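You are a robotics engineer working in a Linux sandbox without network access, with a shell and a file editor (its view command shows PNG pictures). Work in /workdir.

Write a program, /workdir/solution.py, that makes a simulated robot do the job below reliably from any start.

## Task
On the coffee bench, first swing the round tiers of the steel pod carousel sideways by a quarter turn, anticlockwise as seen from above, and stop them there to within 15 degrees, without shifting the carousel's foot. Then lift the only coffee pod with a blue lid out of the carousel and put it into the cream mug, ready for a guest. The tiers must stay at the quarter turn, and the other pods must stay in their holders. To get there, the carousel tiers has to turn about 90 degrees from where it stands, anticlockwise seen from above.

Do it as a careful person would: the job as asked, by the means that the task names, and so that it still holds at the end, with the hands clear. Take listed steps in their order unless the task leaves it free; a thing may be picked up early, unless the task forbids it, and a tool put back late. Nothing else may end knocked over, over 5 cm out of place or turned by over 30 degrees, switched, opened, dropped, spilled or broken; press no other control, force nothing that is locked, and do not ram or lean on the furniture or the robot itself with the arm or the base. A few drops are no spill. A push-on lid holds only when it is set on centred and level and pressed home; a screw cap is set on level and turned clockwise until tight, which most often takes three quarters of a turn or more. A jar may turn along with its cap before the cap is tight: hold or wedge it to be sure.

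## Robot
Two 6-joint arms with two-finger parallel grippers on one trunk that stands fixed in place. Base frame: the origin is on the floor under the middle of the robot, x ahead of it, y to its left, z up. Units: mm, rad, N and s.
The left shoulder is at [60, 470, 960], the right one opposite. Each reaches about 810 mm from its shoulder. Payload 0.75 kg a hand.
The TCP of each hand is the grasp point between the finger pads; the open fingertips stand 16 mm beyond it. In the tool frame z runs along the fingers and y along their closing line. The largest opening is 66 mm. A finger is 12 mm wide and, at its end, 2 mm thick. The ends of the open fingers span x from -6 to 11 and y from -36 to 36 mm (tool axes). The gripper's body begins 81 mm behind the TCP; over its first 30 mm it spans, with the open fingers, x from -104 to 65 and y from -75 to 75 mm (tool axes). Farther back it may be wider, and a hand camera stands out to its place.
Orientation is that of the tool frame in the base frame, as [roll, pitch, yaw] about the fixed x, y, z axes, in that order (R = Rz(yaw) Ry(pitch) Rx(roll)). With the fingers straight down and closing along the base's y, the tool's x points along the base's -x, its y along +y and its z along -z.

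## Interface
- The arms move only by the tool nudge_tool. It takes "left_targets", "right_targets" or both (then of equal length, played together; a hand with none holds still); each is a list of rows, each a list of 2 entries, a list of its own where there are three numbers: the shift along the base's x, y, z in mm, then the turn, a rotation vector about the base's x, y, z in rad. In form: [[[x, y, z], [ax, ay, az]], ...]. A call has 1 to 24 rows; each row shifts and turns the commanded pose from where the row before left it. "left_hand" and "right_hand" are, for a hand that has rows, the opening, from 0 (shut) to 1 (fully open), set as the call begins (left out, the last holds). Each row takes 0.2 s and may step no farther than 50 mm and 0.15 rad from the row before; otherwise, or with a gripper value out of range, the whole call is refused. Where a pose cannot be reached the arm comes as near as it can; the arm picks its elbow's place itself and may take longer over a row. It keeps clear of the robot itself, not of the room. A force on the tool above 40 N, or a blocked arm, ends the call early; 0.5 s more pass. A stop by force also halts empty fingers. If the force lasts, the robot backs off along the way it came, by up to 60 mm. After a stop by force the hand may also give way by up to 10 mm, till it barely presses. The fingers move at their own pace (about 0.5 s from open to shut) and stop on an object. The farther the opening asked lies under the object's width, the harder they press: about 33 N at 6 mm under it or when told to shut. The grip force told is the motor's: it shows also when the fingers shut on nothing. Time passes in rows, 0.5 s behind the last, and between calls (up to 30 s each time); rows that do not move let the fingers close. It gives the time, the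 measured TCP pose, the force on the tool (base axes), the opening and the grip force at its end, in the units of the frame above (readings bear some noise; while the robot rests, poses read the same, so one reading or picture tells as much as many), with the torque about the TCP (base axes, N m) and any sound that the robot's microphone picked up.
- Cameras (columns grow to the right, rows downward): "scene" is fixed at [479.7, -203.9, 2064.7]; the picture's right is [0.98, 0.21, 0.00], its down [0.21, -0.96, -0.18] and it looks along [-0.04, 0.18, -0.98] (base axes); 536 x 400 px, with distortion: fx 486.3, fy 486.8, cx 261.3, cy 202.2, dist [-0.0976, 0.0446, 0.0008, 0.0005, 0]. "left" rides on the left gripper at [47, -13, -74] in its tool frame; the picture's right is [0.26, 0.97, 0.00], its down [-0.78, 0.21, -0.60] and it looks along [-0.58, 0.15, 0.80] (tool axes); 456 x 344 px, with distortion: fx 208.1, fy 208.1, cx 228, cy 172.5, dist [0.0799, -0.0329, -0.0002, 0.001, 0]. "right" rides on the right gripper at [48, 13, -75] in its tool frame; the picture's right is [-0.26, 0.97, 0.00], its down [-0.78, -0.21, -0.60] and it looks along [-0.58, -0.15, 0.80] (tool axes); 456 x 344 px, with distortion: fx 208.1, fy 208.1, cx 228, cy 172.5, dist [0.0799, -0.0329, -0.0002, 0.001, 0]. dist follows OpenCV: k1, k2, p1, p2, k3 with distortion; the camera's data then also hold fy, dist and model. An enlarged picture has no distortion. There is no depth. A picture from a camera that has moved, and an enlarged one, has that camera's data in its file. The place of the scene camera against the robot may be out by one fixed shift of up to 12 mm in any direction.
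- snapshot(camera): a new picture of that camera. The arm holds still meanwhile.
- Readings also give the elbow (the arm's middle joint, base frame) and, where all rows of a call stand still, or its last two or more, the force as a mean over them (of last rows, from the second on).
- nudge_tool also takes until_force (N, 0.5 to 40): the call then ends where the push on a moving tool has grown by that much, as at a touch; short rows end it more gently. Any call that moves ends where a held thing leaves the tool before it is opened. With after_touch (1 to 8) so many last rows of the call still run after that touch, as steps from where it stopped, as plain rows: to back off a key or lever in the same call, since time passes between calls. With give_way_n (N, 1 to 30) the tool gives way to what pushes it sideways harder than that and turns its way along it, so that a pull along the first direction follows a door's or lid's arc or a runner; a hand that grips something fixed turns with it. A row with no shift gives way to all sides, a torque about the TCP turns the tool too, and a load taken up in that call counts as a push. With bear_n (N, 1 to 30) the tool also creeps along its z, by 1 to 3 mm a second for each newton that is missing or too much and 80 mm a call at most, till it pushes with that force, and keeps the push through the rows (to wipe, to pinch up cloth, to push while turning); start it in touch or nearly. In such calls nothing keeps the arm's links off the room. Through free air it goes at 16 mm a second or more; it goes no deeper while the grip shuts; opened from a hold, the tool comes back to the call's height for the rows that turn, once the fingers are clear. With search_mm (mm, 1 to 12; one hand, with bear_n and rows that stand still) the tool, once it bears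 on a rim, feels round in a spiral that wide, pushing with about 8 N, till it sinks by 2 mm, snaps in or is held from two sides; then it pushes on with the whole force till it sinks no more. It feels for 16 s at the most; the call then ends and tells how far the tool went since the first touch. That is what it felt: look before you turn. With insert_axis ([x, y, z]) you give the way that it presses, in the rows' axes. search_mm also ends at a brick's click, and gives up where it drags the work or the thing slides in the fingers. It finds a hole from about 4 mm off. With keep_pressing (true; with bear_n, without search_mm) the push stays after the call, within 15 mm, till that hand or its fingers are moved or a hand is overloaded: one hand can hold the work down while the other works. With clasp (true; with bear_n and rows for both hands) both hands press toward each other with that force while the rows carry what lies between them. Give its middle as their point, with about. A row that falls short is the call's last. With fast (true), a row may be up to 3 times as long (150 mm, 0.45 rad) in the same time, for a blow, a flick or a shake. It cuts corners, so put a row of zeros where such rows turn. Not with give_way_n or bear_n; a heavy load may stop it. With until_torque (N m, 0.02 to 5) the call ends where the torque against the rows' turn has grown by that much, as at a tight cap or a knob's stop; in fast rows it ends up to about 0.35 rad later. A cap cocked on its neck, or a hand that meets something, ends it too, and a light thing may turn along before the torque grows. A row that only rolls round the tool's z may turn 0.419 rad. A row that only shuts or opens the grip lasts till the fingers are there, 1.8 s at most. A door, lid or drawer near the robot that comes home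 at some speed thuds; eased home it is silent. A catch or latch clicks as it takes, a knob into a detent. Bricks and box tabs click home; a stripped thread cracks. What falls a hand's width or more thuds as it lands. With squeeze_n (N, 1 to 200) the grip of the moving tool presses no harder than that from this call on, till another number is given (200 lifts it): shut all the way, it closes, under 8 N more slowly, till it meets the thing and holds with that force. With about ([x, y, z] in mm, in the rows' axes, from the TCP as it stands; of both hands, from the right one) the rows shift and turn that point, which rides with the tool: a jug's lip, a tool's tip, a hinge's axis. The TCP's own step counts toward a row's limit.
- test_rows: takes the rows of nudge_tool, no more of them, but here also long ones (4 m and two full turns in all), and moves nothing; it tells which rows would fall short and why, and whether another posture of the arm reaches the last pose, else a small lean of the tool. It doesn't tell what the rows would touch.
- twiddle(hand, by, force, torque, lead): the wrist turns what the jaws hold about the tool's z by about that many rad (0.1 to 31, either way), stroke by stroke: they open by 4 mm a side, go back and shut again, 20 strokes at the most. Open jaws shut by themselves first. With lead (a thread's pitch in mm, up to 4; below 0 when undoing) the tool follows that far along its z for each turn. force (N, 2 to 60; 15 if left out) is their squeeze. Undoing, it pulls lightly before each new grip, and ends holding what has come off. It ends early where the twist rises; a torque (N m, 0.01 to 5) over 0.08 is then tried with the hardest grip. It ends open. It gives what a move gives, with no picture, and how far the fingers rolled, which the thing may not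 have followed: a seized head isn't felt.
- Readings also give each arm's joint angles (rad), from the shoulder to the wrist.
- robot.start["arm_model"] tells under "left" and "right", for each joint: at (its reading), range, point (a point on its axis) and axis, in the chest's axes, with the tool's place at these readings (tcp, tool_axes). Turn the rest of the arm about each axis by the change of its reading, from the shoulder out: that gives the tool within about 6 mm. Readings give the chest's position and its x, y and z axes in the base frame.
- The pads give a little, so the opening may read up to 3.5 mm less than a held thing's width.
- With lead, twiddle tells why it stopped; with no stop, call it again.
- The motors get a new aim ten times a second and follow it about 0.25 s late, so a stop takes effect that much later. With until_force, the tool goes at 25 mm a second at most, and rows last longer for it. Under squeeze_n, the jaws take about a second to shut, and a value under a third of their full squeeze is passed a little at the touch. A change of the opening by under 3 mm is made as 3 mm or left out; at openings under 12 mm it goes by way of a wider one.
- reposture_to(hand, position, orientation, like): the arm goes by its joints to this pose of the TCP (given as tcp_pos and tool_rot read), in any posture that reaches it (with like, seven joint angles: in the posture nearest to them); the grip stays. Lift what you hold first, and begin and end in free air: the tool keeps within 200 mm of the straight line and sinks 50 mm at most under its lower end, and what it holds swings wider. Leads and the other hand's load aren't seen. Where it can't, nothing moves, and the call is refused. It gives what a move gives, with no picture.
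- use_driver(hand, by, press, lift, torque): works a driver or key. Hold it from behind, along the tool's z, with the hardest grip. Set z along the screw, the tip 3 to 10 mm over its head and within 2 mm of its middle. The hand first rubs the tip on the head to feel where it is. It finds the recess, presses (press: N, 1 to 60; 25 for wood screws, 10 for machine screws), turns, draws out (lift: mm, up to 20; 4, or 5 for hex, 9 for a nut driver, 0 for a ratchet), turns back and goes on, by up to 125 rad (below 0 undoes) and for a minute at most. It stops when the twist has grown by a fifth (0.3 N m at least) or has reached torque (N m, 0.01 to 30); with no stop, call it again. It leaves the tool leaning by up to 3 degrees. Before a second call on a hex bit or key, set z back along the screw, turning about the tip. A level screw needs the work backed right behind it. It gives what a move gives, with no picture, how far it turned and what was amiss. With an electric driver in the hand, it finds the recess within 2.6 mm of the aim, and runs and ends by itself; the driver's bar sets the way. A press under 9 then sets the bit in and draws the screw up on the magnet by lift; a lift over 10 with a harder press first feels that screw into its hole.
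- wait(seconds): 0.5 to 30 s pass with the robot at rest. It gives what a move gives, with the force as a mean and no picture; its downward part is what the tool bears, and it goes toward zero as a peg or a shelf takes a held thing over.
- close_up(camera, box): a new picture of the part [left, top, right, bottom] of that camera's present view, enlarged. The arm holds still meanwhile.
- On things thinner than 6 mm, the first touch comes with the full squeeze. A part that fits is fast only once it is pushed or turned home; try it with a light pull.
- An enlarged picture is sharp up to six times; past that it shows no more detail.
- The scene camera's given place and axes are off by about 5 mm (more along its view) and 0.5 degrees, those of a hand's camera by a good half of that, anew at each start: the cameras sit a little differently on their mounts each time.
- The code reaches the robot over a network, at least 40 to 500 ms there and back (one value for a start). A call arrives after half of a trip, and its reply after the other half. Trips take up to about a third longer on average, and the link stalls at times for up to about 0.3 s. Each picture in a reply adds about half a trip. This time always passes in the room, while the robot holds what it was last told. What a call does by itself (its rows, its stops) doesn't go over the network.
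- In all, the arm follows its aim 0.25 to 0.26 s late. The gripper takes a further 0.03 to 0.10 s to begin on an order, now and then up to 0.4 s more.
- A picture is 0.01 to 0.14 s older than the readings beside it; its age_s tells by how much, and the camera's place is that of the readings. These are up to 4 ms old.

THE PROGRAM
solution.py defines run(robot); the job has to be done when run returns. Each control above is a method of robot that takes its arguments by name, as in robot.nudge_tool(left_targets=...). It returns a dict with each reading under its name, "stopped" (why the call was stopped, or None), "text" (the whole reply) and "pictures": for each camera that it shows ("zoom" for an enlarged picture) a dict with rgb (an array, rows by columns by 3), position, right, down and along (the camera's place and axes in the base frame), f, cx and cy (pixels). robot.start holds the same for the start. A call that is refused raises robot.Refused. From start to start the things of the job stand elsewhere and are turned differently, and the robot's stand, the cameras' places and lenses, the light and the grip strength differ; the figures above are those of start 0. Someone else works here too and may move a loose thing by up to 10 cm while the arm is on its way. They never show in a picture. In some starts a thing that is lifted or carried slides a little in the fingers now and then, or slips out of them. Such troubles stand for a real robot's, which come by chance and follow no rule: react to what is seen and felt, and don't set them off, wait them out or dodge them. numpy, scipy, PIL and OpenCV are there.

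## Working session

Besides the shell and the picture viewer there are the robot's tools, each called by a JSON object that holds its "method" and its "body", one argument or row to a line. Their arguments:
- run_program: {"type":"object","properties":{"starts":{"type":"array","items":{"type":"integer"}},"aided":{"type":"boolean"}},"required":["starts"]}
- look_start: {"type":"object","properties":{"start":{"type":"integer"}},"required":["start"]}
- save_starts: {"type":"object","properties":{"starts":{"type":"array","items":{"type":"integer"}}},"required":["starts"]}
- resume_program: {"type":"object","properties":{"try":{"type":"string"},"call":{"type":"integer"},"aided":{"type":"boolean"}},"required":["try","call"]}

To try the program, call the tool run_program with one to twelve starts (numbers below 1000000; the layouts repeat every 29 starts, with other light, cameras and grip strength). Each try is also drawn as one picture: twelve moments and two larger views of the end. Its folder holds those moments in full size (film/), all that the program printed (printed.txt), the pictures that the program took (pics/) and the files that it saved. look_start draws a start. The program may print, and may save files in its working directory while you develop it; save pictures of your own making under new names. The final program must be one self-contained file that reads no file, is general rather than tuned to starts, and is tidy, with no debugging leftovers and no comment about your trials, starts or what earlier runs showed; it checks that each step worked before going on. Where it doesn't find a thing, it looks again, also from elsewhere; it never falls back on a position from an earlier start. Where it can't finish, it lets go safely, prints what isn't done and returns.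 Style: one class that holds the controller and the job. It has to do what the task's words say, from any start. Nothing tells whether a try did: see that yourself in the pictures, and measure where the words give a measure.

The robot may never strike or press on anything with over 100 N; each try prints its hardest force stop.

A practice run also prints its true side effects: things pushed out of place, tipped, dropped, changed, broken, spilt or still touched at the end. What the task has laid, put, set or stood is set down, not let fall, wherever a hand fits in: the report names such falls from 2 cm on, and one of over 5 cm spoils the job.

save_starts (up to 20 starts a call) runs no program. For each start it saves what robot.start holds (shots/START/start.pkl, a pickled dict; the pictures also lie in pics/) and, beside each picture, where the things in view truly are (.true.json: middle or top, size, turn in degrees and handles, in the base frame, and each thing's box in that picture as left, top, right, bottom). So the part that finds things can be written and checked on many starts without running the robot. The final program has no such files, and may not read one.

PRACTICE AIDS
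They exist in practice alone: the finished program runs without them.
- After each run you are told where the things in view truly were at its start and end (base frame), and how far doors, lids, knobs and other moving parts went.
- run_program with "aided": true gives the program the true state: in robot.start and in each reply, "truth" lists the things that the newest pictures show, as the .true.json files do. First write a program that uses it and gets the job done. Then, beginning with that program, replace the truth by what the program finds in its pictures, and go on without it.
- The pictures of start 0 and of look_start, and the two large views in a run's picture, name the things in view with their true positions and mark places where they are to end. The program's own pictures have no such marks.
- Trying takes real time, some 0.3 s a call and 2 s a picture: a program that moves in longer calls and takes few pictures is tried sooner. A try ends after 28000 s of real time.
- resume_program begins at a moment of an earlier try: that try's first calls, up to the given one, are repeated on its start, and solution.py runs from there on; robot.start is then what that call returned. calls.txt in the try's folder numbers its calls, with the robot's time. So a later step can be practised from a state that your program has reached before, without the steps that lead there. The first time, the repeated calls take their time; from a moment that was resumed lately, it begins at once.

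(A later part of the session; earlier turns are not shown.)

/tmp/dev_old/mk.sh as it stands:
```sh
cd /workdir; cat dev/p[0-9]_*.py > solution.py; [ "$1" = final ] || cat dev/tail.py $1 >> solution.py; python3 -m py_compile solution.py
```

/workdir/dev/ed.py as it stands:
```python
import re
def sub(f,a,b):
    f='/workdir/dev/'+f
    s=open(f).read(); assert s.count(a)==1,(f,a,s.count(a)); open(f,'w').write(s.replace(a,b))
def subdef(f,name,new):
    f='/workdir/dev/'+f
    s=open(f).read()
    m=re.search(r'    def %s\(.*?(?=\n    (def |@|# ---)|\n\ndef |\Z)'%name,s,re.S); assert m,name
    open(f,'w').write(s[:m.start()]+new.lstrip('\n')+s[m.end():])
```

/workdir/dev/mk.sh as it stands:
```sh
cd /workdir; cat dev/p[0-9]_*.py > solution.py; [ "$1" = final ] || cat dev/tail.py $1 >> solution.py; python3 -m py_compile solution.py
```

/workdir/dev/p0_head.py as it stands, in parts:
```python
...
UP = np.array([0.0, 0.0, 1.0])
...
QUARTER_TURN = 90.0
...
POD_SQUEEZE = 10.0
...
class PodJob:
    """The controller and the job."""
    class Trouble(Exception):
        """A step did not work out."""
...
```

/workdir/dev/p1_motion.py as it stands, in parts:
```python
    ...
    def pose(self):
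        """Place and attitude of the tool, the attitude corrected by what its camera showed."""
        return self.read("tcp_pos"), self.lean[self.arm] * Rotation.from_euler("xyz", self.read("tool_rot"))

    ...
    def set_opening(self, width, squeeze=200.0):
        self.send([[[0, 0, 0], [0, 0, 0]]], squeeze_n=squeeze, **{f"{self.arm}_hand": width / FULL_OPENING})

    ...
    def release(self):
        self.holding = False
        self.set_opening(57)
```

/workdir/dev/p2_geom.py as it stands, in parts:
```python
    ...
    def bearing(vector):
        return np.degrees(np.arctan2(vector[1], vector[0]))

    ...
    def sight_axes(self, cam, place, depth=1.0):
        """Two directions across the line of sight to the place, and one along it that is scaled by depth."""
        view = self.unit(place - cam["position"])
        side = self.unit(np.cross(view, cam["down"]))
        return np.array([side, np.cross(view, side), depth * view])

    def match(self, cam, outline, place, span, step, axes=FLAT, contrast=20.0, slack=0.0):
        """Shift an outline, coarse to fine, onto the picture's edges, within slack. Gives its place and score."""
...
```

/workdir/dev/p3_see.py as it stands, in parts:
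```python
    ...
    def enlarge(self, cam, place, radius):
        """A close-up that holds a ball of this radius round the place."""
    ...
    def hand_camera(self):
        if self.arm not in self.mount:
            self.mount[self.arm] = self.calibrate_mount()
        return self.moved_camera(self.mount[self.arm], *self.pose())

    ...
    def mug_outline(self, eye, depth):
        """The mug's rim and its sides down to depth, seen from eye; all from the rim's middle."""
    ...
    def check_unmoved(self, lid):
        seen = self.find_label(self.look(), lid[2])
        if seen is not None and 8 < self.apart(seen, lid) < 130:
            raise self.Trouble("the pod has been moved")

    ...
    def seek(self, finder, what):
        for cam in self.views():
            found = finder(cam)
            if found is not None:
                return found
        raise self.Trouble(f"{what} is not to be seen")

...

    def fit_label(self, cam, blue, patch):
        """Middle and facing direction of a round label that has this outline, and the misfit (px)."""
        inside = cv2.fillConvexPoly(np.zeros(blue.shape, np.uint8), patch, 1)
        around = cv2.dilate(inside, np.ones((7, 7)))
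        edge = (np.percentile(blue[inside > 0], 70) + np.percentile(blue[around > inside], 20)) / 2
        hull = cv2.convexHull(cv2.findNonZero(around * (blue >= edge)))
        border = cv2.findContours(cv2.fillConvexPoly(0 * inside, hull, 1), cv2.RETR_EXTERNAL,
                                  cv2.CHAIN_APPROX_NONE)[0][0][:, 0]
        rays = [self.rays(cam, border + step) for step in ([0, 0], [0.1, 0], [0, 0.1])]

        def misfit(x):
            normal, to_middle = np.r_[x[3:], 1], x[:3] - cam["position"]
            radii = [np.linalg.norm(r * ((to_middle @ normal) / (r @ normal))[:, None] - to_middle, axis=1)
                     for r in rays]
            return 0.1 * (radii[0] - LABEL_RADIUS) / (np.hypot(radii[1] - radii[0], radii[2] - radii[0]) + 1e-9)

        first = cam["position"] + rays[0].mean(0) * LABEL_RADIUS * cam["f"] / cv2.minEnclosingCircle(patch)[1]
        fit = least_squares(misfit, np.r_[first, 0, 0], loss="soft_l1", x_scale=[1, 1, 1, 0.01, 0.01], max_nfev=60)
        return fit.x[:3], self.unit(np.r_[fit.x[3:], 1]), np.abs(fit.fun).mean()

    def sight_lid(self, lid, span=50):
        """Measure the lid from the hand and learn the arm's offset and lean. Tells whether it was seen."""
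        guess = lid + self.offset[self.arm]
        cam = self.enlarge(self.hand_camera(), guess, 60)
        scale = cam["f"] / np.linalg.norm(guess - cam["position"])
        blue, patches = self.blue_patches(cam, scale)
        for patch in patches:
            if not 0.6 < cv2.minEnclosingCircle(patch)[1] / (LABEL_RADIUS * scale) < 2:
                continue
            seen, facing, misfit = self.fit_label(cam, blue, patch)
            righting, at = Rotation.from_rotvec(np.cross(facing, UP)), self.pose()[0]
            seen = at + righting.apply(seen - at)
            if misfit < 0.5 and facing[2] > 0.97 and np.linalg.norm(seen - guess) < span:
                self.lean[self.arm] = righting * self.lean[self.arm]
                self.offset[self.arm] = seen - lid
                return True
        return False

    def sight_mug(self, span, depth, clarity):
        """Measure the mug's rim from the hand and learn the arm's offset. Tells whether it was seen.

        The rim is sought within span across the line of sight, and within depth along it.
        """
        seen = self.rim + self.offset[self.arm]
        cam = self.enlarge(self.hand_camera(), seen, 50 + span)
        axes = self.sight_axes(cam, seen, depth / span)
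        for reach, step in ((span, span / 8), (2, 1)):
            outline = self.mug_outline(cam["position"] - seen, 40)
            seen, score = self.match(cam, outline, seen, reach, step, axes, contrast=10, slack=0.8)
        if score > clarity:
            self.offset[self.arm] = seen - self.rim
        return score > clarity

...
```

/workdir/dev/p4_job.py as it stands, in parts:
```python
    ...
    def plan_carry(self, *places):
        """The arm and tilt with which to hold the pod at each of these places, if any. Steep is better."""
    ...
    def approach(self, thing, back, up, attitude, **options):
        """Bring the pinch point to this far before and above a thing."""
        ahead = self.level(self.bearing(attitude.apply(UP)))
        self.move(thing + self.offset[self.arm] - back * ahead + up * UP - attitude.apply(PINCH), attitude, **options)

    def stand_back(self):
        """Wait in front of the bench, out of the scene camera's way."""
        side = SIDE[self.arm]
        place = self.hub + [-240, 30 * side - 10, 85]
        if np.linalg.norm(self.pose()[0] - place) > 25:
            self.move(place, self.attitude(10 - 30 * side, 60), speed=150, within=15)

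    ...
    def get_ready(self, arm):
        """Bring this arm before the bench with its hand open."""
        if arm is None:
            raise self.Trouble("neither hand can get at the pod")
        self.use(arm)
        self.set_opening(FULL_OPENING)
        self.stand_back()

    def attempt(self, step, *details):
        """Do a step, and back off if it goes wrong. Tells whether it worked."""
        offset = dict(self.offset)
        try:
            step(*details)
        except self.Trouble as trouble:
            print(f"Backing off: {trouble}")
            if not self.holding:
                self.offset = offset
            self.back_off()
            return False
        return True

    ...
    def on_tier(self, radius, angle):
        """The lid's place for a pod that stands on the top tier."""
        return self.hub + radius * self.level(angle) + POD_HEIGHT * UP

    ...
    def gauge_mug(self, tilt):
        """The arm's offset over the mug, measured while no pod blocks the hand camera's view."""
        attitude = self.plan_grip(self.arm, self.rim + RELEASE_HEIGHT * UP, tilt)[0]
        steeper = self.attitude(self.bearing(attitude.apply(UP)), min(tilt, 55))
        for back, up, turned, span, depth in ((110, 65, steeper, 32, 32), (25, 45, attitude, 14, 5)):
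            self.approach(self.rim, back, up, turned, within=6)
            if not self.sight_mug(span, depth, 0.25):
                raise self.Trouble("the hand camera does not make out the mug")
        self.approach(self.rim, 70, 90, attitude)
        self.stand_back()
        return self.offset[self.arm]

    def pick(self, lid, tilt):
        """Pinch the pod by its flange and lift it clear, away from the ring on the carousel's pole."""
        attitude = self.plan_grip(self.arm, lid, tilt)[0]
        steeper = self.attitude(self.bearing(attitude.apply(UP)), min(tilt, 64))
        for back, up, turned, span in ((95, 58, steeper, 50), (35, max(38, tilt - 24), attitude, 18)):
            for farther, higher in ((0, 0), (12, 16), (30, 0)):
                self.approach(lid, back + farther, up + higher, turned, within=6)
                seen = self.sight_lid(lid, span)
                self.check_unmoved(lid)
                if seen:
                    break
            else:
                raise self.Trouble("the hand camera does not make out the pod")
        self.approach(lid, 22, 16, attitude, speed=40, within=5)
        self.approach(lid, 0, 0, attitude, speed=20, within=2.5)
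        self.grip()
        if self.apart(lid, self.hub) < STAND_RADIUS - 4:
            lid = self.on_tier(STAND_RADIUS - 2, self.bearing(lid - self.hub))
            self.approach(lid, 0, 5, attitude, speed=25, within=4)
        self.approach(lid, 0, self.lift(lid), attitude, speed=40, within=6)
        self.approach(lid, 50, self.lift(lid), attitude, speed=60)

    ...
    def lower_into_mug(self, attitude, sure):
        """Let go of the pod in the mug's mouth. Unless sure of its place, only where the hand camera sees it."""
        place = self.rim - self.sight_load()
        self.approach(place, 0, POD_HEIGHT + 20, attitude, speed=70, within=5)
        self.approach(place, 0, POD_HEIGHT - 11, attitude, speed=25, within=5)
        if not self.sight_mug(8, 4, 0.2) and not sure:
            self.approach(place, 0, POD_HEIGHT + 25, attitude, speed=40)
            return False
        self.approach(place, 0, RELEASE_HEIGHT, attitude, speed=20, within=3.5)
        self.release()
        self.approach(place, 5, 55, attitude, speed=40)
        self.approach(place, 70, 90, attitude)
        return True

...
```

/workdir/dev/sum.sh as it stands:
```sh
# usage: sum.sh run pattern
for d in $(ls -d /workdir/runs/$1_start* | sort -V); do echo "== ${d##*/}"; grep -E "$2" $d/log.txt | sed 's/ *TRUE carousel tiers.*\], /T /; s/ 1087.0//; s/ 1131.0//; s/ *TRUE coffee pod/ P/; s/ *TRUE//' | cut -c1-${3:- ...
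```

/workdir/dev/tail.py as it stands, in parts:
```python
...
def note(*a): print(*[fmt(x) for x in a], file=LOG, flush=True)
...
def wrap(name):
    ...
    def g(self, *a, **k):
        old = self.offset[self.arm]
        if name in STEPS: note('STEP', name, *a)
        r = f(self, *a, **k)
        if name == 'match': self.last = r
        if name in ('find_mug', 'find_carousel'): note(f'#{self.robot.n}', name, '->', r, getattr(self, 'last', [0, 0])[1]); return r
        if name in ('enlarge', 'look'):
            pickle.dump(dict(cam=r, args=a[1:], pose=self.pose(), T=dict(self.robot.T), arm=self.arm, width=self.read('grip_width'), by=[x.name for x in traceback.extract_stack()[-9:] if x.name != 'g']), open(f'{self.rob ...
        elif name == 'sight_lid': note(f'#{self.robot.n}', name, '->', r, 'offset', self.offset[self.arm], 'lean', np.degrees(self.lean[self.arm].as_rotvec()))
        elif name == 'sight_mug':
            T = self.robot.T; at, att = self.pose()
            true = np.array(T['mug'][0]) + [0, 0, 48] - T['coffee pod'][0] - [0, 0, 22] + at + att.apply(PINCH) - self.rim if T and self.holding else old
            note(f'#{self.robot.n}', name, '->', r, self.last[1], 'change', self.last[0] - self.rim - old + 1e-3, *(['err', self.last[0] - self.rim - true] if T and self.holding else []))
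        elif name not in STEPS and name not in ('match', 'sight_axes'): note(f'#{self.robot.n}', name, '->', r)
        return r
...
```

```bash
cd /workdir && cat > /tmp/e5.py <<'EOF'
import sys;sys.path.insert(0,'dev')
from ed import *
f='p4_job.py'
subdef('p3_see.py','sight_mug','''
    def sight_mug(self, span, depth, sway, clarity):
        """Measure the mug's rim from the hand and learn the arm's offset and lean. Tells whether it was seen.

        The rim is sought within span across the line of sight and within depth along it, leaning by about sway.
        """
        seen, lean = self.rim + self.offset[self.arm], Rotation.identity()
        cam = self.enlarge(self.hand_camera(), seen, 50 + span)
        axes = self.sight_axes(cam, seen, depth / span)
        for reach, step, tip in ((span, span / 8, sway), (2, 1, sway / 2), (1, 0.5, sway / 4)):
            options = []
            for angles in {(x * tip, y * tip) for x in (-1, 0, 1) for y in (-1, 0, 1)}:
                turn = Rotation.from_euler("xy", angles, degrees=True) * lean
                outline = self.mug_outline(turn.inv().apply(cam["position"] - seen), 40) @ turn.as_matrix().T
                options.append((*self.match(cam, outline, seen, reach, step, axes, contrast=10, slack=0.8), turn))
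            seen, score, lean = max(options, key=lambda option: option[1])
        if score > clarity:
            self.learn(self.rim, seen, lean.apply(UP))
        return score > clarity
''')
sub('p3_see.py','''            righting, at = Rotation.from_rotvec(np.cross(facing, UP)), self.pose()[0]
            seen = at + righting.apply(seen - at)
''','')
sub('p3_see.py','''                self.lean[self.arm] = righting * self.lean[self.arm]
                self.offset[self.arm] = seen - lid
''','''                self.learn(lid, seen, facing)
''')
sub('p3_see.py','''    def fit_label(''','''    def learn(self, thing, seen, facing):
        """Set the arm's offset and lean by where its camera sees an upright thing, and which way up."""
        righting, at = Rotation.from_rotvec(np.cross(facing, UP)), self.pose()[0]
        self.lean[self.arm] = righting * self.lean[self.arm]
        self.offset[self.arm] = at + righting.apply(seen - at) - thing

    def fit_label(''')
sub(f,'''    def stand_back(''','''    def inspect(self, what, thing, back, up, attitude, sight, *details):
        """Sight a thing from this far before and above it or, failing that, from farther off."""
        for farther, higher in ((0, 0), (12, 16), (30, 0)):
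            self.approach(thing, back + farther, up + higher, attitude, within=6)
            if sight(*details):
                return
        raise self.Trouble(f"the hand camera does not make out {what}")

    def stand_back(''')
sub(f,'''        for back, up, turned, span, depth in ((110, 65, steeper, 32, 32), (25, 45, attitude, 14, 5)):
            self.approach(self.rim, back, up, turned, within=6)
            if not self.sight_mug(span, depth, 0.25):
                raise self.Trouble("the hand camera does not make out the mug")
''','''        self.inspect("the mug", self.rim, 110, 65, steeper, self.sight_mug, 32, 32, 4, 0.38)
        self.inspect("the mug", self.rim, 25, 45, attitude, self.sight_mug, 14, 5, 0, 0.25)
''')
sub(f,'self.sight_mug(8, 4, 0.2)','self.sight_mug(8, 4, 0, 0.2)')
sub(f,'''            for farther, higher in ((0, 0), (12, 16), (30, 0)):
                self.approach(lid, back + farther, up + higher, turned, within=6)
                seen = self.sight_lid(lid, span)
                self.check_unmoved(lid)
                if seen:
                    break
            else:
                raise self.Trouble("the hand camera does not make out the pod")
''','''            self.inspect("the pod", lid, back, up, turned, self.sight_lid, lid, span)
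            self.check_unmoved(lid)
''')
sub(f,'offset = dict(self.offset)','known = dict(self.offset), dict(self.lean)')
sub(f,'self.offset = offset','self.offset, self.lean = known')
sub('tail.py',"'change', self.last[0] - self.rim - old + 1e-3, *(['err', self.last[0] - self.rim - true]","'change', self.offset[self.arm] - old + 1e-3, 'lean', np.degrees(self.lean[self.arm].as_rotvec()), *(['err', self.offset[self.arm] - true]")
EOF
python3 /tmp/e5.py && sh dev/mk.sh && echo built
```

```text
built
```

{"method": "run_program", "body": {
  "starts": [100,129,116,119,120,125,132,135]
}}

```text
start 100: the program ran to its end; ended at 144 s after 110 calls; force stops 0; side effects: none; picture: runs/019_start100/film.png
truly, at the start (base frame, mm): carousel tiers middle [520.0, 15.0, 1019.0], turned to 0.0 degrees (shut 0.0, open 360.0); coffee pod middle [550.0, 61.0, 1109.0], turned -30.0 degrees; mug middle [383.0, -138.0, 977.0], turned -150.0 degrees; toaster cancel button middle [410.0, -565.0, 968.0], slid to -0.0 (shut 0.0, open 2.0); small cup button middle [413.0, 260.0, 1158.0], slid to -0.0 (shut 0.0, open 3.0); brass weight middle [400.0, -390.0, 955.0], turned -90.0 degrees; toaster browning dial middle [407.0, -625.0, 968.0], turned to 100.0 degrees (shut 0.0, open 250.0); sugar packet dish middle [450.0, 385.0, 960.0], turned -90.0 degrees; toaster lever middle [515.0, -595.0, 1053.0], slid to -0.0 (shut 0.0, open 76.0); sugar packet middle [450.0, 385.0, 948.0], turned -82.0 degrees; toaster middle [532.0, -595.0, 1025.0], turned -90.0 degrees; brewer lid middle [469.0, 215.0, 1205.0], turned to -0.0 degrees (shut 0.0, open 80.0); large cup button middle [413.0, 170.0, 1158.0], slid to -0.0 (shut 0.0, open 3.0); painted glass bowl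 middle [570.0, -340.0, 993.0], turned -90.0 degrees; dark roast pouch middle [630.0, 385.0, 1065.0], turned -80.0 degrees; pod coffee brewer middle [540.0, 215.0, 1076.0], turned -90.0 degrees
truly, at the end (base frame, mm): carousel tiers middle [520.0, 15.0, 1019.0], turned to 87.5 degrees (shut 0.0, open 360.0); coffee pod middle [398.0, -122.0, 959.0], turned -2.0 degrees; mug middle [383.0, -138.0, 977.0], turned -150.0 degrees; large cup button middle [413.0, 170.0, 1158.0], slid to -0.0 (shut 0.0, open 3.0); brewer lid middle [469.0, 215.0, 1205.0], turned to -0.0 degrees (shut 0.0, open 80.0); small cup button middle [413.0, 260.0, 1158.0], slid to -0.0 (shut 0.0, open 3.0); toaster cancel button middle [410.0, -565.0, 968.0], slid to -0.0 (shut 0.0, open 2.0); coffee pod middle [490.0, -31.0, 977.0], turned -122.0 degrees; coffee pod middle [495.0, 64.0, 977.0], turned 118.0 degrees; brass weight middle [400.0, -390.0, 955.0], turned -90.0 degrees; toaster browning dial middle [407.0, -625.0, 968.0], turned to 100.0 degrees (shut 0.0, open 250.0); syrup pump middle [554.0, -115.0, 1276.0], slid to -0.0 (shut 0.0, open 20.0); toaster lever middle [515.0, -595.0, 1053.0], slid to -0.0 (shut 0.0, open 76.0); pod carousel middle [520.0, 15.0, 1037.0], turned -90.0 degrees; coffee pod middle [545.0, -34.0, 977.0], turned -62.0 degrees; coffee pod middle [549.0, 61.0, 977.0], turned 58.0 degrees
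truly, parts that move: carousel tiers turns from 0 (shut) to 360 (open) degrees: 0 at the start, 0 to 87.7 on the way, 87.5 at the end; toaster cancel button slides from 0 (shut) to 2 (open) mm: -0 at the start, -0 to -0 on the way, -0 at the end; small cup button slides from 0 (shut) to 3 (open) mm: -0 at the start, -0 to -0 on the way, -0 at the end; toaster browning dial turns from 0 (shut) to 250 (open) degrees: 100 at the start, 100 to 100 on the way, 100 at the end; toaster lever slides from 0 (shut) to 76 (open) mm: -0 at the start, -0 to -0 on the way, -0 at the end; brewer lid turns from 0 (shut) to 80 (open) degrees: -0 at the start, -0 to -0 on the way, -0 at the end; large cup button slides from 0 (shut) to 3 (open) mm: -0 at the start, -0 to -0 on the way, -0 at the end; syrup pump slides from 0 (shut) to 20 (open) mm: -0 at the start, -0 to -0 on the way, -0 at the end

start 129: the program ran to its end; ended at 118 s after 88 calls; force stops 0; side effects: none; picture: runs/019_start129/film.png
truly, at the start (base frame, mm): carousel tiers middle [520.0, 15.0, 1019.0], turned to 0.0 degrees (shut 0.0, open 360.0); coffee pod middle [550.0, 61.0, 1109.0], turned -30.0 degrees; mug middle [383.0, -138.0, 977.0], turned -150.0 degrees; toaster cancel button middle [410.0, -565.0, 968.0], slid to -0.0 (shut 0.0, open 2.0); small cup button middle [413.0, 260.0, 1158.0], slid to -0.0 (shut 0.0, open 3.0); brass weight middle [400.0, -390.0, 955.0], turned -90.0 degrees; sugar packet dish middle [450.0, 385.0, 960.0], turned -90.0 degrees; toaster lever middle [515.0, -595.0, 1053.0], slid to -0.0 (shut 0.0, open 76.0); sugar packet middle [450.0, 385.0, 948.0], turned -82.0 degrees; toaster middle [532.0, -595.0, 1025.0], turned -90.0 degrees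; brewer lid middle [469.0, 215.0, 1205.0], turned to -0.0 degrees (shut 0.0, open 80.0); painted glass bowl middle [570.0, -340.0, 993.0], turned -90.0 degrees; dark roast pouch middle [630.0, 385.0, 1065.0], turned -80.0 degrees; pod coffee brewer middle [540.0, 215.0, 1076.0], turned -90.0 degrees; brewer water tank middle [631.0, 215.0, 1132.0], turned -90.0 degrees
truly, at the end (base frame, mm): carousel tiers middle [520.0, 15.0, 1019.0], turned to 87.5 degrees (shut 0.0, open 360.0); coffee pod middle [402.0, -122.0, 959.0], turned 16.0 degrees; mug middle [384.0, -138.0, 977.0], turned -150.0 degrees; toaster cancel button middle [410.0, -565.0, 968.0], slid to -0.0 (shut 0.0, open 2.0); small cup button middle [413.0, 260.0, 1158.0], slid to -0.0 (shut 0.0, open 3.0); brewer lid middle [469.0, 215.0, 1205.0], turned to -0.0 degrees (shut 0.0, open 80.0); brass weight middle [400.0, -390.0, 955.0], turned -90.0 degrees; toaster browning dial middle [407.0, -625.0, 968.0], turned to 100.0 degrees (shut 0.0, open 250.0); toaster lever middle [515.0, -595.0, 1053.0], slid to -0.0 (shut 0.0, open 76.0); coffee pod middle [490.0, -31.0, 977.0], turned -123.0 degrees; coffee pod middle [495.0, 64.0, 977.0], turned 117.0 degrees; syrup pump middle [554.0, -115.0, 1276.0], slid to -0.0 (shut 0.0, open 20.0); toaster middle [532.0, -595.0, 1025.0], turned -90.0 degrees; pod carousel middle [520.0, 15.0, 1037.0], turned -90.0 degrees; coffee pod middle [545.0, -34.0, 977.0], turned -63.0 degrees; coffee pod middle [550.0, 61.0, 977.0], turned 57.0 degrees
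truly, parts that move: carousel tiers turns from 0 (shut) to 360 (open) degrees: 0 at the start, -0.1 to 87.5 on the way, 87.5 at the end; toaster cancel button slides from 0 (shut) to 2 (open) mm: -0 at the start, -0 to -0 on the way, -0 at the end; small cup button slides from 0 (shut) to 3 (open) mm: -0 at the start, -0 to -0 on the way, -0 at the end; toaster lever slides from 0 (shut) to 76 (open) mm: -0 at the start, -0 to -0 on the way, -0 at the end; brewer lid turns from 0 (shut) to 80 (open) degrees: -0 at the start, -0 to -0 on the way, -0 at the end; syrup pump slides from 0 (shut) to 20 (open) mm: -0 at the start, -0 to -0 on the way, -0 at the end; large cup button slides from 0 (shut) to 3 (open) mm: -0 at the start, -0 to -0 on the way, -0 at the end; toaster browning dial turns from 0 (shut) to 250 (open) degrees: 100 at the start, 100 to 100 on the way, 100 at the end

start 116: the program ran to its end; ended at 200 s after 135 calls; force stops 0; side effects: none; picture: runs/019_start116/film.png
truly, at the start (base frame, mm): carousel tiers middle [620.0, 15.0, 1019.0], turned to 0.0 degrees (shut 0.0, open 360.0); coffee pod middle [650.0, 61.0, 1109.0], turned -30.0 degrees; mug middle [490.0, -137.0, 977.0], turned 178.0 degrees; toaster cancel button middle [510.0, -565.0, 968.0], slid to -0.0 (shut 0.0, open 2.0); brass weight middle [500.0, -390.0, 955.0], turned -90.0 degrees; toaster browning dial middle [507.0, -625.0, 968.0], turned to 100.0 degrees (shut 0.0, open 250.0); sugar packet dish middle [550.0, 385.0, 960.0], turned -90.0 degrees; sugar packet middle [550.0, 385.0, 948.0], turned -82.0 degrees; toaster lever middle [615.0, -595.0, 1053.0], slid to -0.0 (shut 0.0, open 76.0); brewer lid middle [569.0, 215.0, 1205.0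], turned to -0.0 degrees (shut 0.0, open 80.0); toaster middle [632.0, -595.0, 1025.0], turned -90.0 degrees; painted glass bowl middle [670.0, -340.0, 993.0], turned -90.0 degrees
truly, at the end (base frame, mm): carousel tiers middle [620.0, 15.0, 1019.0], turned to 89.3 degrees (shut 0.0, open 360.0); coffee pod middle [509.0, -137.0, 959.0], turned 75.0 degrees; mug middle [490.0, -137.0, 977.0], turned 178.0 degrees; large cup button middle [513.0, 170.0, 1158.0], slid to -0.0 (shut 0.0, open 3.0); coffee pod middle [592.0, -32.0, 977.0], turned -121.0 degrees; coffee pod middle [593.0, 63.0, 977.0], turned 119.0 degrees; syrup pump middle [654.0, -115.0, 1276.0], slid to -0.0 (shut 0.0, open 20.0); brewer lid middle [569.0, 215.0, 1205.0], turned to -0.0 degrees (shut 0.0, open 80.0); small cup button middle [513.0, 260.0, 1158.0], slid to -0.0 (shut 0.0, open 3.0); coffee pod middle [647.0, -33.0, 977.0], turned -61.0 degrees; syrup bottle middle [670.0, -115.0, 1077.0], turned -90.0 degrees; pod carousel middle [620.0, 15.0, 1037.0], turned -90.0 degrees; coffee pod middle [648.0, 62.0, 977.0], turned 59.0 degrees; coffee pod middle [675.0, 14.0, 977.0], turned -1.0 degrees; pod coffee brewer middle [640.0, 215.0, 1076.0], turned -90.0 degrees; sugar packet dish middle [550.0, 385.0, 960.0], turned -90.0 degrees
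truly, parts that move: carousel tiers turns from 0 (shut) to 360 (open) degrees: 0 at the start, 0 to 89.5 on the way, 89.3 at the end; toaster cancel button slides from 0 (shut) to 2 (open) mm: -0 at the start, -0 to -0 on the way, -0 at the end; toaster browning dial turns from 0 (shut) to 250 (open) degrees: 100 at the start, 100 to 100 on the way, 100 at the end; toaster lever slides from 0 (shut) to 76 (open) mm: -0 at the start, -0 to -0 on the way, -0 at the end; brewer lid turns from 0 (shut) to 80 (open) degrees: -0 at the start, -0 to -0 on the way, -0 at the end; syrup pump slides from 0 (shut) to 20 (open) mm: -0 at the start, -0 to -0 on the way, -0 at the end; large cup button slides from 0 (shut) to 3 (open) mm: -0 at the start, -0 to -0 on the way, -0 at the end; small cup button slides from 0 (shut) to 3 (open) mm: -0 at the start, -0 to -0 on the way, -0 at the end

start 119: the program ran to its end; ended at 187 s after 111 calls; force stops 0; side effects: none; picture: runs/019_start119/film.png
truly, at the start (base frame, mm): carousel tiers middle [620.0, 115.0, 1019.0], turned to 0.0 degrees (shut 0.0, open 360.0); coffee pod middle [650.0, 161.0, 1109.0], turned -30.0 degrees; mug middle [530.0, -59.0, 977.0], turned -12.0 degrees; large cup button middle [513.0, 270.0, 1158.0], slid to -0.0 (shut 0.0, open 3.0); small cup button middle [513.0, 360.0, 1158.0], slid to -0.0 (shut 0.0, open 3.0); toaster cancel button middle [510.0, -465.0, 968.0], slid to -0.0 (shut 0.0, open 2.0); toaster browning dial middle [507.0, -525.0, 968.0], turned to 100.0 degrees (shut 0.0, open 250.0); brewer lid middle [569.0, 315.0, 1205.0], turned to -0.0 degrees (shut 0.0, open 80.0); toaster lever middle [615.0, -495.0, 1053.0], slid to -0.0 (shut 0.0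, open 76.0); brass weight middle [500.0, -290.0, 955.0], turned -90.0 degrees; toaster middle [632.0, -495.0, 1025.0], turned -90.0 degrees; coffee pod middle [572.0, 142.0, 977.0], turned 150.0 degrees; coffee pod middle [572.0, 87.0, 977.0], turned -150.0 degrees; pod coffee brewer middle [640.0, 315.0, 1076.0], turned -90.0 degrees; syrup pump middle [654.0, -15.0, 1276.0], slid to -0.0 (shut 0.0, open 20.0); coffee pod middle [620.0, 60.0, 977.0], turned -90.0 degrees
truly, at the end (base frame, mm): carousel tiers middle [620.0, 115.0, 1019.0], turned to 87.3 degrees (shut 0.0, open 360.0); coffee pod middle [509.0, -54.0, 959.0], turned -3.0 degrees; mug middle [530.0, -59.0, 977.0], turned -12.0 degrees; brewer lid middle [569.0, 315.0, 1205.0], turned to -0.0 degrees (shut 0.0, open 80.0); toaster cancel button middle [510.0, -465.0, 968.0], slid to -0.0 (shut 0.0, open 2.0); toaster browning dial middle [507.0, -525.0, 968.0], turned to 100.0 degrees (shut 0.0, open 250.0); coffee pod middle [595.0, 164.0, 977.0], turned 117.0 degrees; coffee pod middle [590.0, 69.0, 977.0], turned -123.0 degrees; syrup pump middle [654.0, -15.0, 1276.0], slid to -0.0 (shut 0.0, open 20.0); pod carousel middle [620.0, 115.0, 1037.0], turned -90.0 degrees; coffee pod middle [650.0, 161.0, 977.0], turned 57.0 degrees; coffee pod middle [645.0, 66.0, 977.0], turned -63.0 degrees; toaster lever middle [615.0, -495.0, 1053.0], slid to -0.0 (shut 0.0, open 76.0); pod coffee brewer middle [640.0, 315.0, 1076.0], turned -90.0 degrees; brass weight middle [500.0, -290.0, 955.0], turned -90.0 degrees; syrup bottle middle [670.0, -15.0, 1077.0], turned -90.0 degrees
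truly, parts that move: carousel tiers turns from 0 (shut) to 360 (open) degrees: 0 at the start, 0 to 87.3 on the way, 87.3 at the end; large cup button slides from 0 (shut) to 3 (open) mm: -0 at the start, -0 to -0 on the way, -0 at the end; small cup button slides from 0 (shut) to 3 (open) mm: -0 at the start, -0 to -0 on the way, -0 at the end; toaster cancel button slides from 0 (shut) to 2 (open) mm: -0 at the start, -0 to -0 on the way, -0 at the end; toaster browning dial turns from 0 (shut) to 250 (open) degrees: 100 at the start, 100 to 100 on the way, 100 at the end; brewer lid turns from 0 (shut) to 80 (open) degrees: -0 at the start, -0 to -0 on the way, -0 at the end; toaster lever slides from 0 (shut) to 76 (open) mm: -0 at the start, -0 to -0 on the way, -0 at the end; syrup pump slides from 0 (shut) to 20 (open) mm: -0 at the start, -0 to -0 on the way, -0 at the end

start 120: the program ran to its end; ended at 95 s after 74 calls; force stops 0; side effects: none; picture: runs/019_start120/film.png
truly, at the start (base frame, mm): carousel tiers middle [520.0, 115.0, 1019.0], turned to 0.0 degrees (shut 0.0, open 360.0); coffee pod middle [550.0, 161.0, 1109.0], turned -30.0 degrees; mug middle [393.0, -119.0, 977.0], turned -106.0 degrees; toaster cancel button middle [410.0, -465.0, 968.0], slid to -0.0 (shut 0.0, open 2.0); toaster browning dial middle [407.0, -525.0, 968.0], turned to 100.0 degrees (shut 0.0, open 250.0); brewer lid middle [469.0, 315.0, 1205.0], turned to -0.0 degrees (shut 0.0, open 80.0); toaster lever middle [515.0, -495.0, 1053.0], slid to -0.0 (shut 0.0, open 76.0); sugar packet dish middle [450.0, 485.0, 960.0], turned -90.0 degrees; sugar packet middle [450.0, 485.0, 948.0], turned -82.0 degrees; toaster middle [532.0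, -495.0, 1025.0], turned -90.0 degrees; brass weight middle [400.0, -290.0, 955.0], turned -90.0 degrees; pod coffee brewer middle [540.0, 315.0, 1076.0], turned -90.0 degrees; dark roast pouch middle [630.0, 485.0, 1065.0], turned -80.0 degrees; brewer water tank middle [631.0, 315.0, 1132.0], turned -90.0 degrees; painted glass bowl middle [570.0, -240.0, 993.0], turned -90.0 degrees; coffee pod middle [472.0, 142.0, 977.0], turned 150.0 degrees
truly, at the end (base frame, mm): carousel tiers middle [520.0, 115.0, 1019.0], turned to 90.0 degrees (shut 0.0, open 360.0); coffee pod middle [403.0, -106.0, 959.0], turned -7.0 degrees; mug middle [393.0, -119.0, 977.0], turned -106.0 degrees; toaster cancel button middle [410.0, -465.0, 968.0], slid to -0.0 (shut 0.0, open 2.0); toaster browning dial middle [407.0, -525.0, 968.0], turned to 100.0 degrees (shut 0.0, open 250.0); toaster lever middle [515.0, -495.0, 1053.0], slid to -0.0 (shut 0.0, open 76.0); toaster middle [532.0, -495.0, 1025.0], turned -90.0 degrees; brewer lid middle [469.0, 315.0, 1205.0], turned to -0.0 degrees (shut 0.0, open 80.0); brass weight middle [400.0, -290.0, 955.0], turned -90.0 degrees; coffee pod middle [492.0, 163.0, 977.0], turned 120.0 degrees; coffee pod middle [493.0, 67.0, 977.0], turned -120.0 degrees; syrup pump middle [554.0, -15.0, 1276.0], slid to -0.0 (shut 0.0, open 20.0); coffee pod middle [547.0, 163.0, 977.0], turned 60.0 degrees; pod carousel middle [520.0, 115.0, 1037.0], turned -90.0 degrees; coffee pod middle [548.0, 67.0, 977.0], turned -60.0 degrees; syrup bottle middle [570.0, -15.0, 1077.0], turned -90.0 degrees
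truly, parts that move: carousel tiers turns from 0 (shut) to 360 (open) degrees: 0 at the start, 0 to 90.4 on the way, 90 at the end; toaster cancel button slides from 0 (shut) to 2 (open) mm: -0 at the start, -0 to -0 on the way, -0 at the end; toaster browning dial turns from 0 (shut) to 250 (open) degrees: 100 at the start, 100 to 100 on the way, 100 at the end; brewer lid turns from 0 (shut) to 80 (open) degrees: -0 at the start, -0 to -0 on the way, -0 at the end; toaster lever slides from 0 (shut) to 76 (open) mm: -0 at the start, -0 to -0 on the way, -0 at the end; large cup button slides from 0 (shut) to 3 (open) mm: -0 at the start, -0 to -0 on the way, -0 at the end; syrup pump slides from 0 (shut) to 20 (open) mm: -0 at the start, -0 to -0 on the way, -0 at the end

start 125: the program ran to its end; ended at 129 s after 85 calls; force stops 0; side effects: none; picture: runs/019_start125/film.png
truly, at the start (base frame, mm): carousel tiers middle [570.0, 65.0, 1019.0], turned to 0.0 degrees (shut 0.0, open 360.0); coffee pod middle [600.0, 111.0, 1109.0], turned -30.0 degrees; mug middle [441.0, -119.0, 977.0], turned 178.0 degrees; small cup button middle [463.0, 310.0, 1158.0], slid to -0.0 (shut 0.0, open 3.0); toaster cancel button middle [460.0, -515.0, 968.0], slid to -0.0 (shut 0.0, open 2.0); toaster browning dial middle [457.0, -575.0, 968.0], turned to 100.0 degrees (shut 0.0, open 250.0); sugar packet dish middle [500.0, 435.0, 960.0], turned -90.0 degrees; sugar packet middle [500.0, 435.0, 948.0], turned -82.0 degrees; brass weight middle [450.0, -340.0, 955.0], turned -90.0 degrees; toaster lever middle [565.0, -545.0, 1053.0], slid to -0.0 (shut 0.0, open 76.0); large cup button middle [463.0, 220.0, 1158.0], slid to -0.0 (shut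 0.0, open 3.0); brewer lid middle [519.0, 265.0, 1205.0], turned to -0.0 degrees (shut 0.0, open 80.0); toaster middle [582.0, -545.0, 1025.0], turned -90.0 degrees; pod coffee brewer middle [590.0, 265.0, 1076.0], turned -90.0 degrees; dark roast pouch middle [680.0, 435.0, 1065.0], turned -80.0 degrees; painted glass bowl middle [620.0, -290.0, 993.0], turned -90.0 degrees
truly, at the end (base frame, mm): carousel tiers middle [570.0, 65.0, 1019.0], turned to 91.0 degrees (shut 0.0, open 360.0); coffee pod middle [468.0, -119.0, 959.0], turned -48.0 degrees; mug middle [441.0, -120.0, 977.0], turned 178.0 degrees; large cup button middle [463.0, 220.0, 1158.0], slid to -0.0 (shut 0.0, open 3.0); toaster cancel button middle [460.0, -515.0, 968.0], slid to -0.0 (shut 0.0, open 2.0); toaster browning dial middle [457.0, -575.0, 968.0], turned to 100.0 degrees (shut 0.0, open 250.0); small cup button middle [463.0, 310.0, 1158.0], slid to -0.0 (shut 0.0, open 3.0); brewer lid middle [519.0, 265.0, 1205.0], turned to -0.0 degrees (shut 0.0, open 80.0); brass weight middle [450.0, -340.0, 955.0], turned -90.0 degrees; toaster lever middle [565.0, -545.0, 1053.0], slid to -0.0 (shut 0.0, open 76.0); coffee pod middle [542.0, 112.0, 977.0], turned 121.0 degrees; coffee pod middle [543.0, 17.0, 977.0], turned -119.0 degrees; toaster middle [582.0, -545.0, 1025.0], turned -90.0 degrees; syrup pump middle [604.0, -65.0, 1276.0], slid to -0.0 (shut 0.0, open 20.0); pod carousel middle [570.0, 65.0, 1037.0], turned -90.0 degrees; coffee pod middle [597.0, 113.0, 977.0], turned 61.0 degrees
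truly, parts that move: carousel tiers turns from 0 (shut) to 360 (open) degrees: 0 at the start, 0 to 91.2 on the way, 91 at the end; small cup button slides from 0 (shut) to 3 (open) mm: -0 at the start, -0 to -0 on the way, -0 at the end; toaster cancel button slides from 0 (shut) to 2 (open) mm: -0 at the start, -0 to -0 on the way, -0 at the end; toaster browning dial turns from 0 (shut) to 250 (open) degrees: 100 at the start, 100 to 100 on the way, 100 at the end; toaster lever slides from 0 (shut) to 76 (open) mm: -0 at the start, -0 to -0 on the way, -0 at the end; large cup button slides from 0 (shut) to 3 (open) mm: -0 at the start, -0 to -0 on the way, -0 at the end; brewer lid turns from 0 (shut) to 80 (open) degrees: -0 at the start, -0 to -0 on the way, -0 at the end; syrup pump slides from 0 (shut) to 20 (open) mm: -0 at the start, -0 to -0 on the way, -0 at the end

start 132: the program ran to its end; ended at 116 s after 77 calls; force stops 0; side effects: none; picture: runs/019_start132/film.png
truly, at the start (base frame, mm): carousel tiers middle [570.0, 65.0, 1019.0], turned to 0.0 degrees (shut 0.0, open 360.0); coffee pod middle [600.0, 111.0, 1109.0], turned -30.0 degrees; mug middle [458.0, -82.0, 977.0], turned -19.0 degrees; toaster cancel button middle [460.0, -515.0, 968.0], slid to -0.0 (shut 0.0, open 2.0); toaster browning dial middle [457.0, -575.0, 968.0], turned to 100.0 degrees (shut 0.0, open 250.0); sugar packet dish middle [500.0, 435.0, 960.0], turned -90.0 degrees; brass weight middle [450.0, -340.0, 955.0], turned -90.0 degrees; sugar packet middle [500.0, 435.0, 948.0], turned -82.0 degrees; toaster lever middle [565.0, -545.0, 1053.0], slid to -0.0 (shut 0.0, open 76.0); brewer lid middle [519.0, 265.0, 1205.0], turned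 to -0.0 degrees (shut 0.0, open 80.0); toaster middle [582.0, -545.0, 1025.0], turned -90.0 degrees; pod coffee brewer middle [590.0, 265.0, 1076.0], turned -90.0 degrees; dark roast pouch middle [680.0, 435.0, 1065.0], turned -80.0 degrees; painted glass bowl middle [620.0, -290.0, 993.0], turned -90.0 degrees; brewer water tank middle [681.0, 265.0, 1132.0], turned -90.0 degrees
truly, at the end (base frame, mm): carousel tiers middle [570.0, 65.0, 1019.0], turned to 90.0 degrees (shut 0.0, open 360.0); coffee pod middle [446.0, -78.0, 959.0], turned 10.0 degrees; mug middle [458.0, -82.0, 977.0], turned -19.0 degrees; toaster cancel button middle [460.0, -515.0, 968.0], slid to -0.0 (shut 0.0, open 2.0); toaster browning dial middle [457.0, -575.0, 968.0], turned to 100.0 degrees (shut 0.0, open 250.0); brewer lid middle [519.0, 265.0, 1205.0], turned to -0.0 degrees (shut 0.0, open 80.0); brass weight middle [450.0, -340.0, 955.0], turned -90.0 degrees; toaster lever middle [565.0, -545.0, 1053.0], slid to -0.0 (shut 0.0, open 76.0); coffee pod middle [542.0, 113.0, 977.0], turned 120.0 degrees; coffee pod middle [543.0, 17.0, 977.0], turned -120.0 degrees; toaster middle [582.0, -545.0, 1025.0], turned -90.0 degrees; syrup pump middle [604.0, -65.0, 1276.0], slid to -0.0 (shut 0.0, open 20.0); pod carousel middle [570.0, 65.0, 1037.0], turned -90.0 degrees; coffee pod middle [597.0, 113.0, 977.0], turned 60.0 degrees; coffee pod middle [598.0, 17.0, 977.0], turned -60.0 degrees; syrup bottle middle [620.0, -65.0, 1077.0], turned -90.0 degrees
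truly, parts that move: carousel tiers turns from 0 (shut) to 360 (open) degrees: 0 at the start, 0 to 90.3 on the way, 90 at the end; toaster cancel button slides from 0 (shut) to 2 (open) mm: -0 at the start, -0 to -0 on the way, -0 at the end; toaster browning dial turns from 0 (shut) to 250 (open) degrees: 100 at the start, 100 to 100 on the way, 100 at the end; toaster lever slides from 0 (shut) to 76 (open) mm: -0 at the start, -0 to -0 on the way, -0 at the end; brewer lid turns from 0 (shut) to 80 (open) degrees: -0 at the start, -0 to -0 on the way, -0 at the end; syrup pump slides from 0 (shut) to 20 (open) mm: -0 at the start, -0 to -0 on the way, -0 at the end

start 135: the program ran to its end; ended at 180 s after 132 calls; force stops 0; side effects: none; picture: runs/019_start135/film.png
truly, at the start (base frame, mm): carousel tiers middle [620.0, 65.0, 1019.0], turned to 0.0 degrees (shut 0.0, open 360.0); coffee pod middle [650.0, 111.0, 1109.0], turned -30.0 degrees; mug middle [487.0, -119.0, 977.0], turned 115.0 degrees; toaster cancel button middle [510.0, -515.0, 968.0], slid to -0.0 (shut 0.0, open 2.0); toaster browning dial middle [507.0, -575.0, 968.0], turned to 100.0 degrees (shut 0.0, open 250.0); brass weight middle [500.0, -340.0, 955.0], turned -90.0 degrees; sugar packet dish middle [550.0, 435.0, 960.0], turned -90.0 degrees; sugar packet middle [550.0, 435.0, 948.0], turned -82.0 degrees; sugar packet middle [550.0, 435.0, 943.0], turned -90.0 degrees; toaster lever middle [615.0, -545.0, 1053.0], slid to -0.0 (shut 0.0, open 76.0); brewer lid middle [569.0, 265.0, 1205.0], turned to -0.0 degrees (shut 0.0, open 80.0); toaster middle [632.0, -545.0, 1025.0], turned -90.0 degrees; pod coffee brewer middle [640.0, 265.0,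 1076.0], turned -90.0 degrees; painted glass bowl middle [670.0, -290.0, 993.0], turned -90.0 degrees
truly, at the end (base frame, mm): carousel tiers middle [620.0, 65.0, 1019.0], turned to 88.2 degrees (shut 0.0, open 360.0); coffee pod middle [492.0, -137.0, 959.0], turned 84.0 degrees; mug middle [487.0, -119.0, 977.0], turned 115.0 degrees; coffee pod middle [591.0, 18.0, 977.0], turned -122.0 degrees; coffee pod middle [594.0, 114.0, 977.0], turned 118.0 degrees; syrup pump middle [654.0, -65.0, 1276.0], slid to -0.0 (shut 0.0, open 20.0); brewer lid middle [569.0, 265.0, 1205.0], turned to -0.0 degrees (shut 0.0, open 80.0); coffee pod middle [646.0, 16.0, 977.0], turned -62.0 degrees; syrup bottle middle [670.0, -65.0, 1077.0], turned -90.0 degrees; pod carousel middle [620.0, 65.0, 1037.0], turned -90.0 degrees; coffee pod middle [649.0, 112.0, 977.0], turned 58.0 degrees; coffee pod middle [675.0, 63.0, 977.0], turned -2.0 degrees; pod coffee brewer middle [640.0, 265.0, 1076.0], turned -90.0 degrees; sugar packet dish middle [550.0, 435.0, 960.0], turned -90.0 degrees; sugar packet middle [550.0, 435.0, 948.0], turned -82.0 degrees; sugar packet middle [550.0, 435.0, 943.0], turned -90.0 degrees
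truly, parts that move: carousel tiers turns from 0 (shut) to 360 (open) degrees: 0 at the start, 0 to 88.2 on the way, 88.2 at the end; toaster cancel button slides from 0 (shut) to 2 (open) mm: -0 at the start, -0 to -0 on the way, -0 at the end; toaster browning dial turns from 0 (shut) to 250 (open) degrees: 100 at the start, 100 to 100 on the way, 100 at the end; toaster lever slides from 0 (shut) to 76 (open) mm: -0 at the start, -0 to -0 on the way, -0 at the end; brewer lid turns from 0 (shut) to 80 (open) degrees: -0 at the start, -0 to -0 on the way, -0 at the end; syrup pump slides from 0 (shut) to 20 (open) mm: -0 at the start, -0 to -0 on the way, -0 at the end
```

```bash
cd /workdir && sh dev/sum.sh 019 "sight_mug|sight_load|False|stopped|force" 100 | grep -v "True 0.[4-9]" | head -40; cat > dev/x_fault.py <<'EOF'
def once(name, before=None, after=None, instead=None):
    f = getattr(PodJob, name)
    def g(self, *a, **k):
        setattr(PodJob, name, f); note('STEP FAULT', name)
        if instead: return instead(self, *a)
        if before: before(self, *a)
        r = f(self, *a, **k)
        if after: after(self, *a)
        return r
    setattr(PodJob, name, g)
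class Done(Exception): pass
def shove(self, *a):
    lid = self.seek(self.find_pod, 'pod'); arm, tilt = self.plan_carry(lid); self.get_ready(arm)
    def stop(s): raise Done
    once('grip', after=stop)
    try: self.pick(lid, tilt)
    except Done: pass
    att = self.aim[1]; p = self.on_tier(32, self.bearing(lid - self.hub))
    self.approach(lid, 0, 4, att, speed=20); self.approach(p, 0, 3, att, speed=20, within=3); self.approach(p, 0, -2, att, speed=20)
    self.release(); self.approach(p, 15, 38, att, speed=40); self.stand_back()
def slip(self, *a):
    self.holding = False; self.set_opening(56); self.set_opening(0, POD_SQUEEZE); self.holding = True
def mugmove(self, *a): self.rim = self.rim + [-30, -55, 0]
_w = PodJob.work
def w(self):
    global QUARTER_TURN
    c = tuple(self.robot.T['carousel tiers'][0][:2])
    if c == (620, 15): QUARTER_TURN = 50.; once('restand_pod', instead=shove)
    if c == (570, 115): once('serve_pod', before=shove); once('gauge_mug', after=mugmove)
    if c == (520, 115): once('grip', after=lambda s: once('approach', after=slip))
    if c == (570, 65): once('gauge_mug', before=mugmove); once('carry_to_front', after=slip)
    if c == (620, 65): once('lower_into_mug', before=lambda s, *a: once('approach', after=slip))
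    _w(self)
PodJob.work = w
EOF
sh dev/mk.sh dev/x_fault.py
```

```text
== 019_start100
#98 sight_load -> [-0.750 0.250 -0.000]
== 019_start116
#62 plan_delivery -> (left 74 False)
#82 sight_load -> [-7.6 1.5 -0.0]
#122 sight_load -> [-1.5 -1.0 -0.0]
#126 sight_mug -> True 0.36 change [0.169 -0.052 0.469] lean [2.5 1.7 -0.0]
== 019_start119
#98 sight_load -> [-0.500 -0.000 -0.000]
#102 sight_mug -> True 0.37 change [0.3 0.1 1.2] lean [-0.6 1.3 -0.0]
== 019_start120
#62 sight_load -> [-0.500 -0.250 -0.000]
== 019_start125
#72 sight_load -> [-1.3 0.5 -0.0]
#76 sight_mug -> True 0.33 change [0.827 -0.384 0.213] lean [1.0 -2.0 -0.0]
== 019_start129
#76 sight_load -> [-0.750 -0.000 -0.000]
#79 sight_mug -> True 0.35 change [-1.1 1.1 0.4] lean [3.2 -5.5 -0.1]
== 019_start132
#64 sight_load -> [-1.000 0.500 -0.000]
#67 sight_mug -> True 0.35 change [0.2 0.5 2.4] lean [-1.6 -2.8 -0.0]
== 019_start135
#58 plan_delivery -> (left 66 False)
#74 sight_load -> [1.5 1.2 -0.0]
#119 sight_load -> [-0.250 -0.250 -0.000]
#123 sight_mug -> True 0.34 change [2.3 -0.9 -0.2] lean [-0.406 -0.524 -0.014]
```

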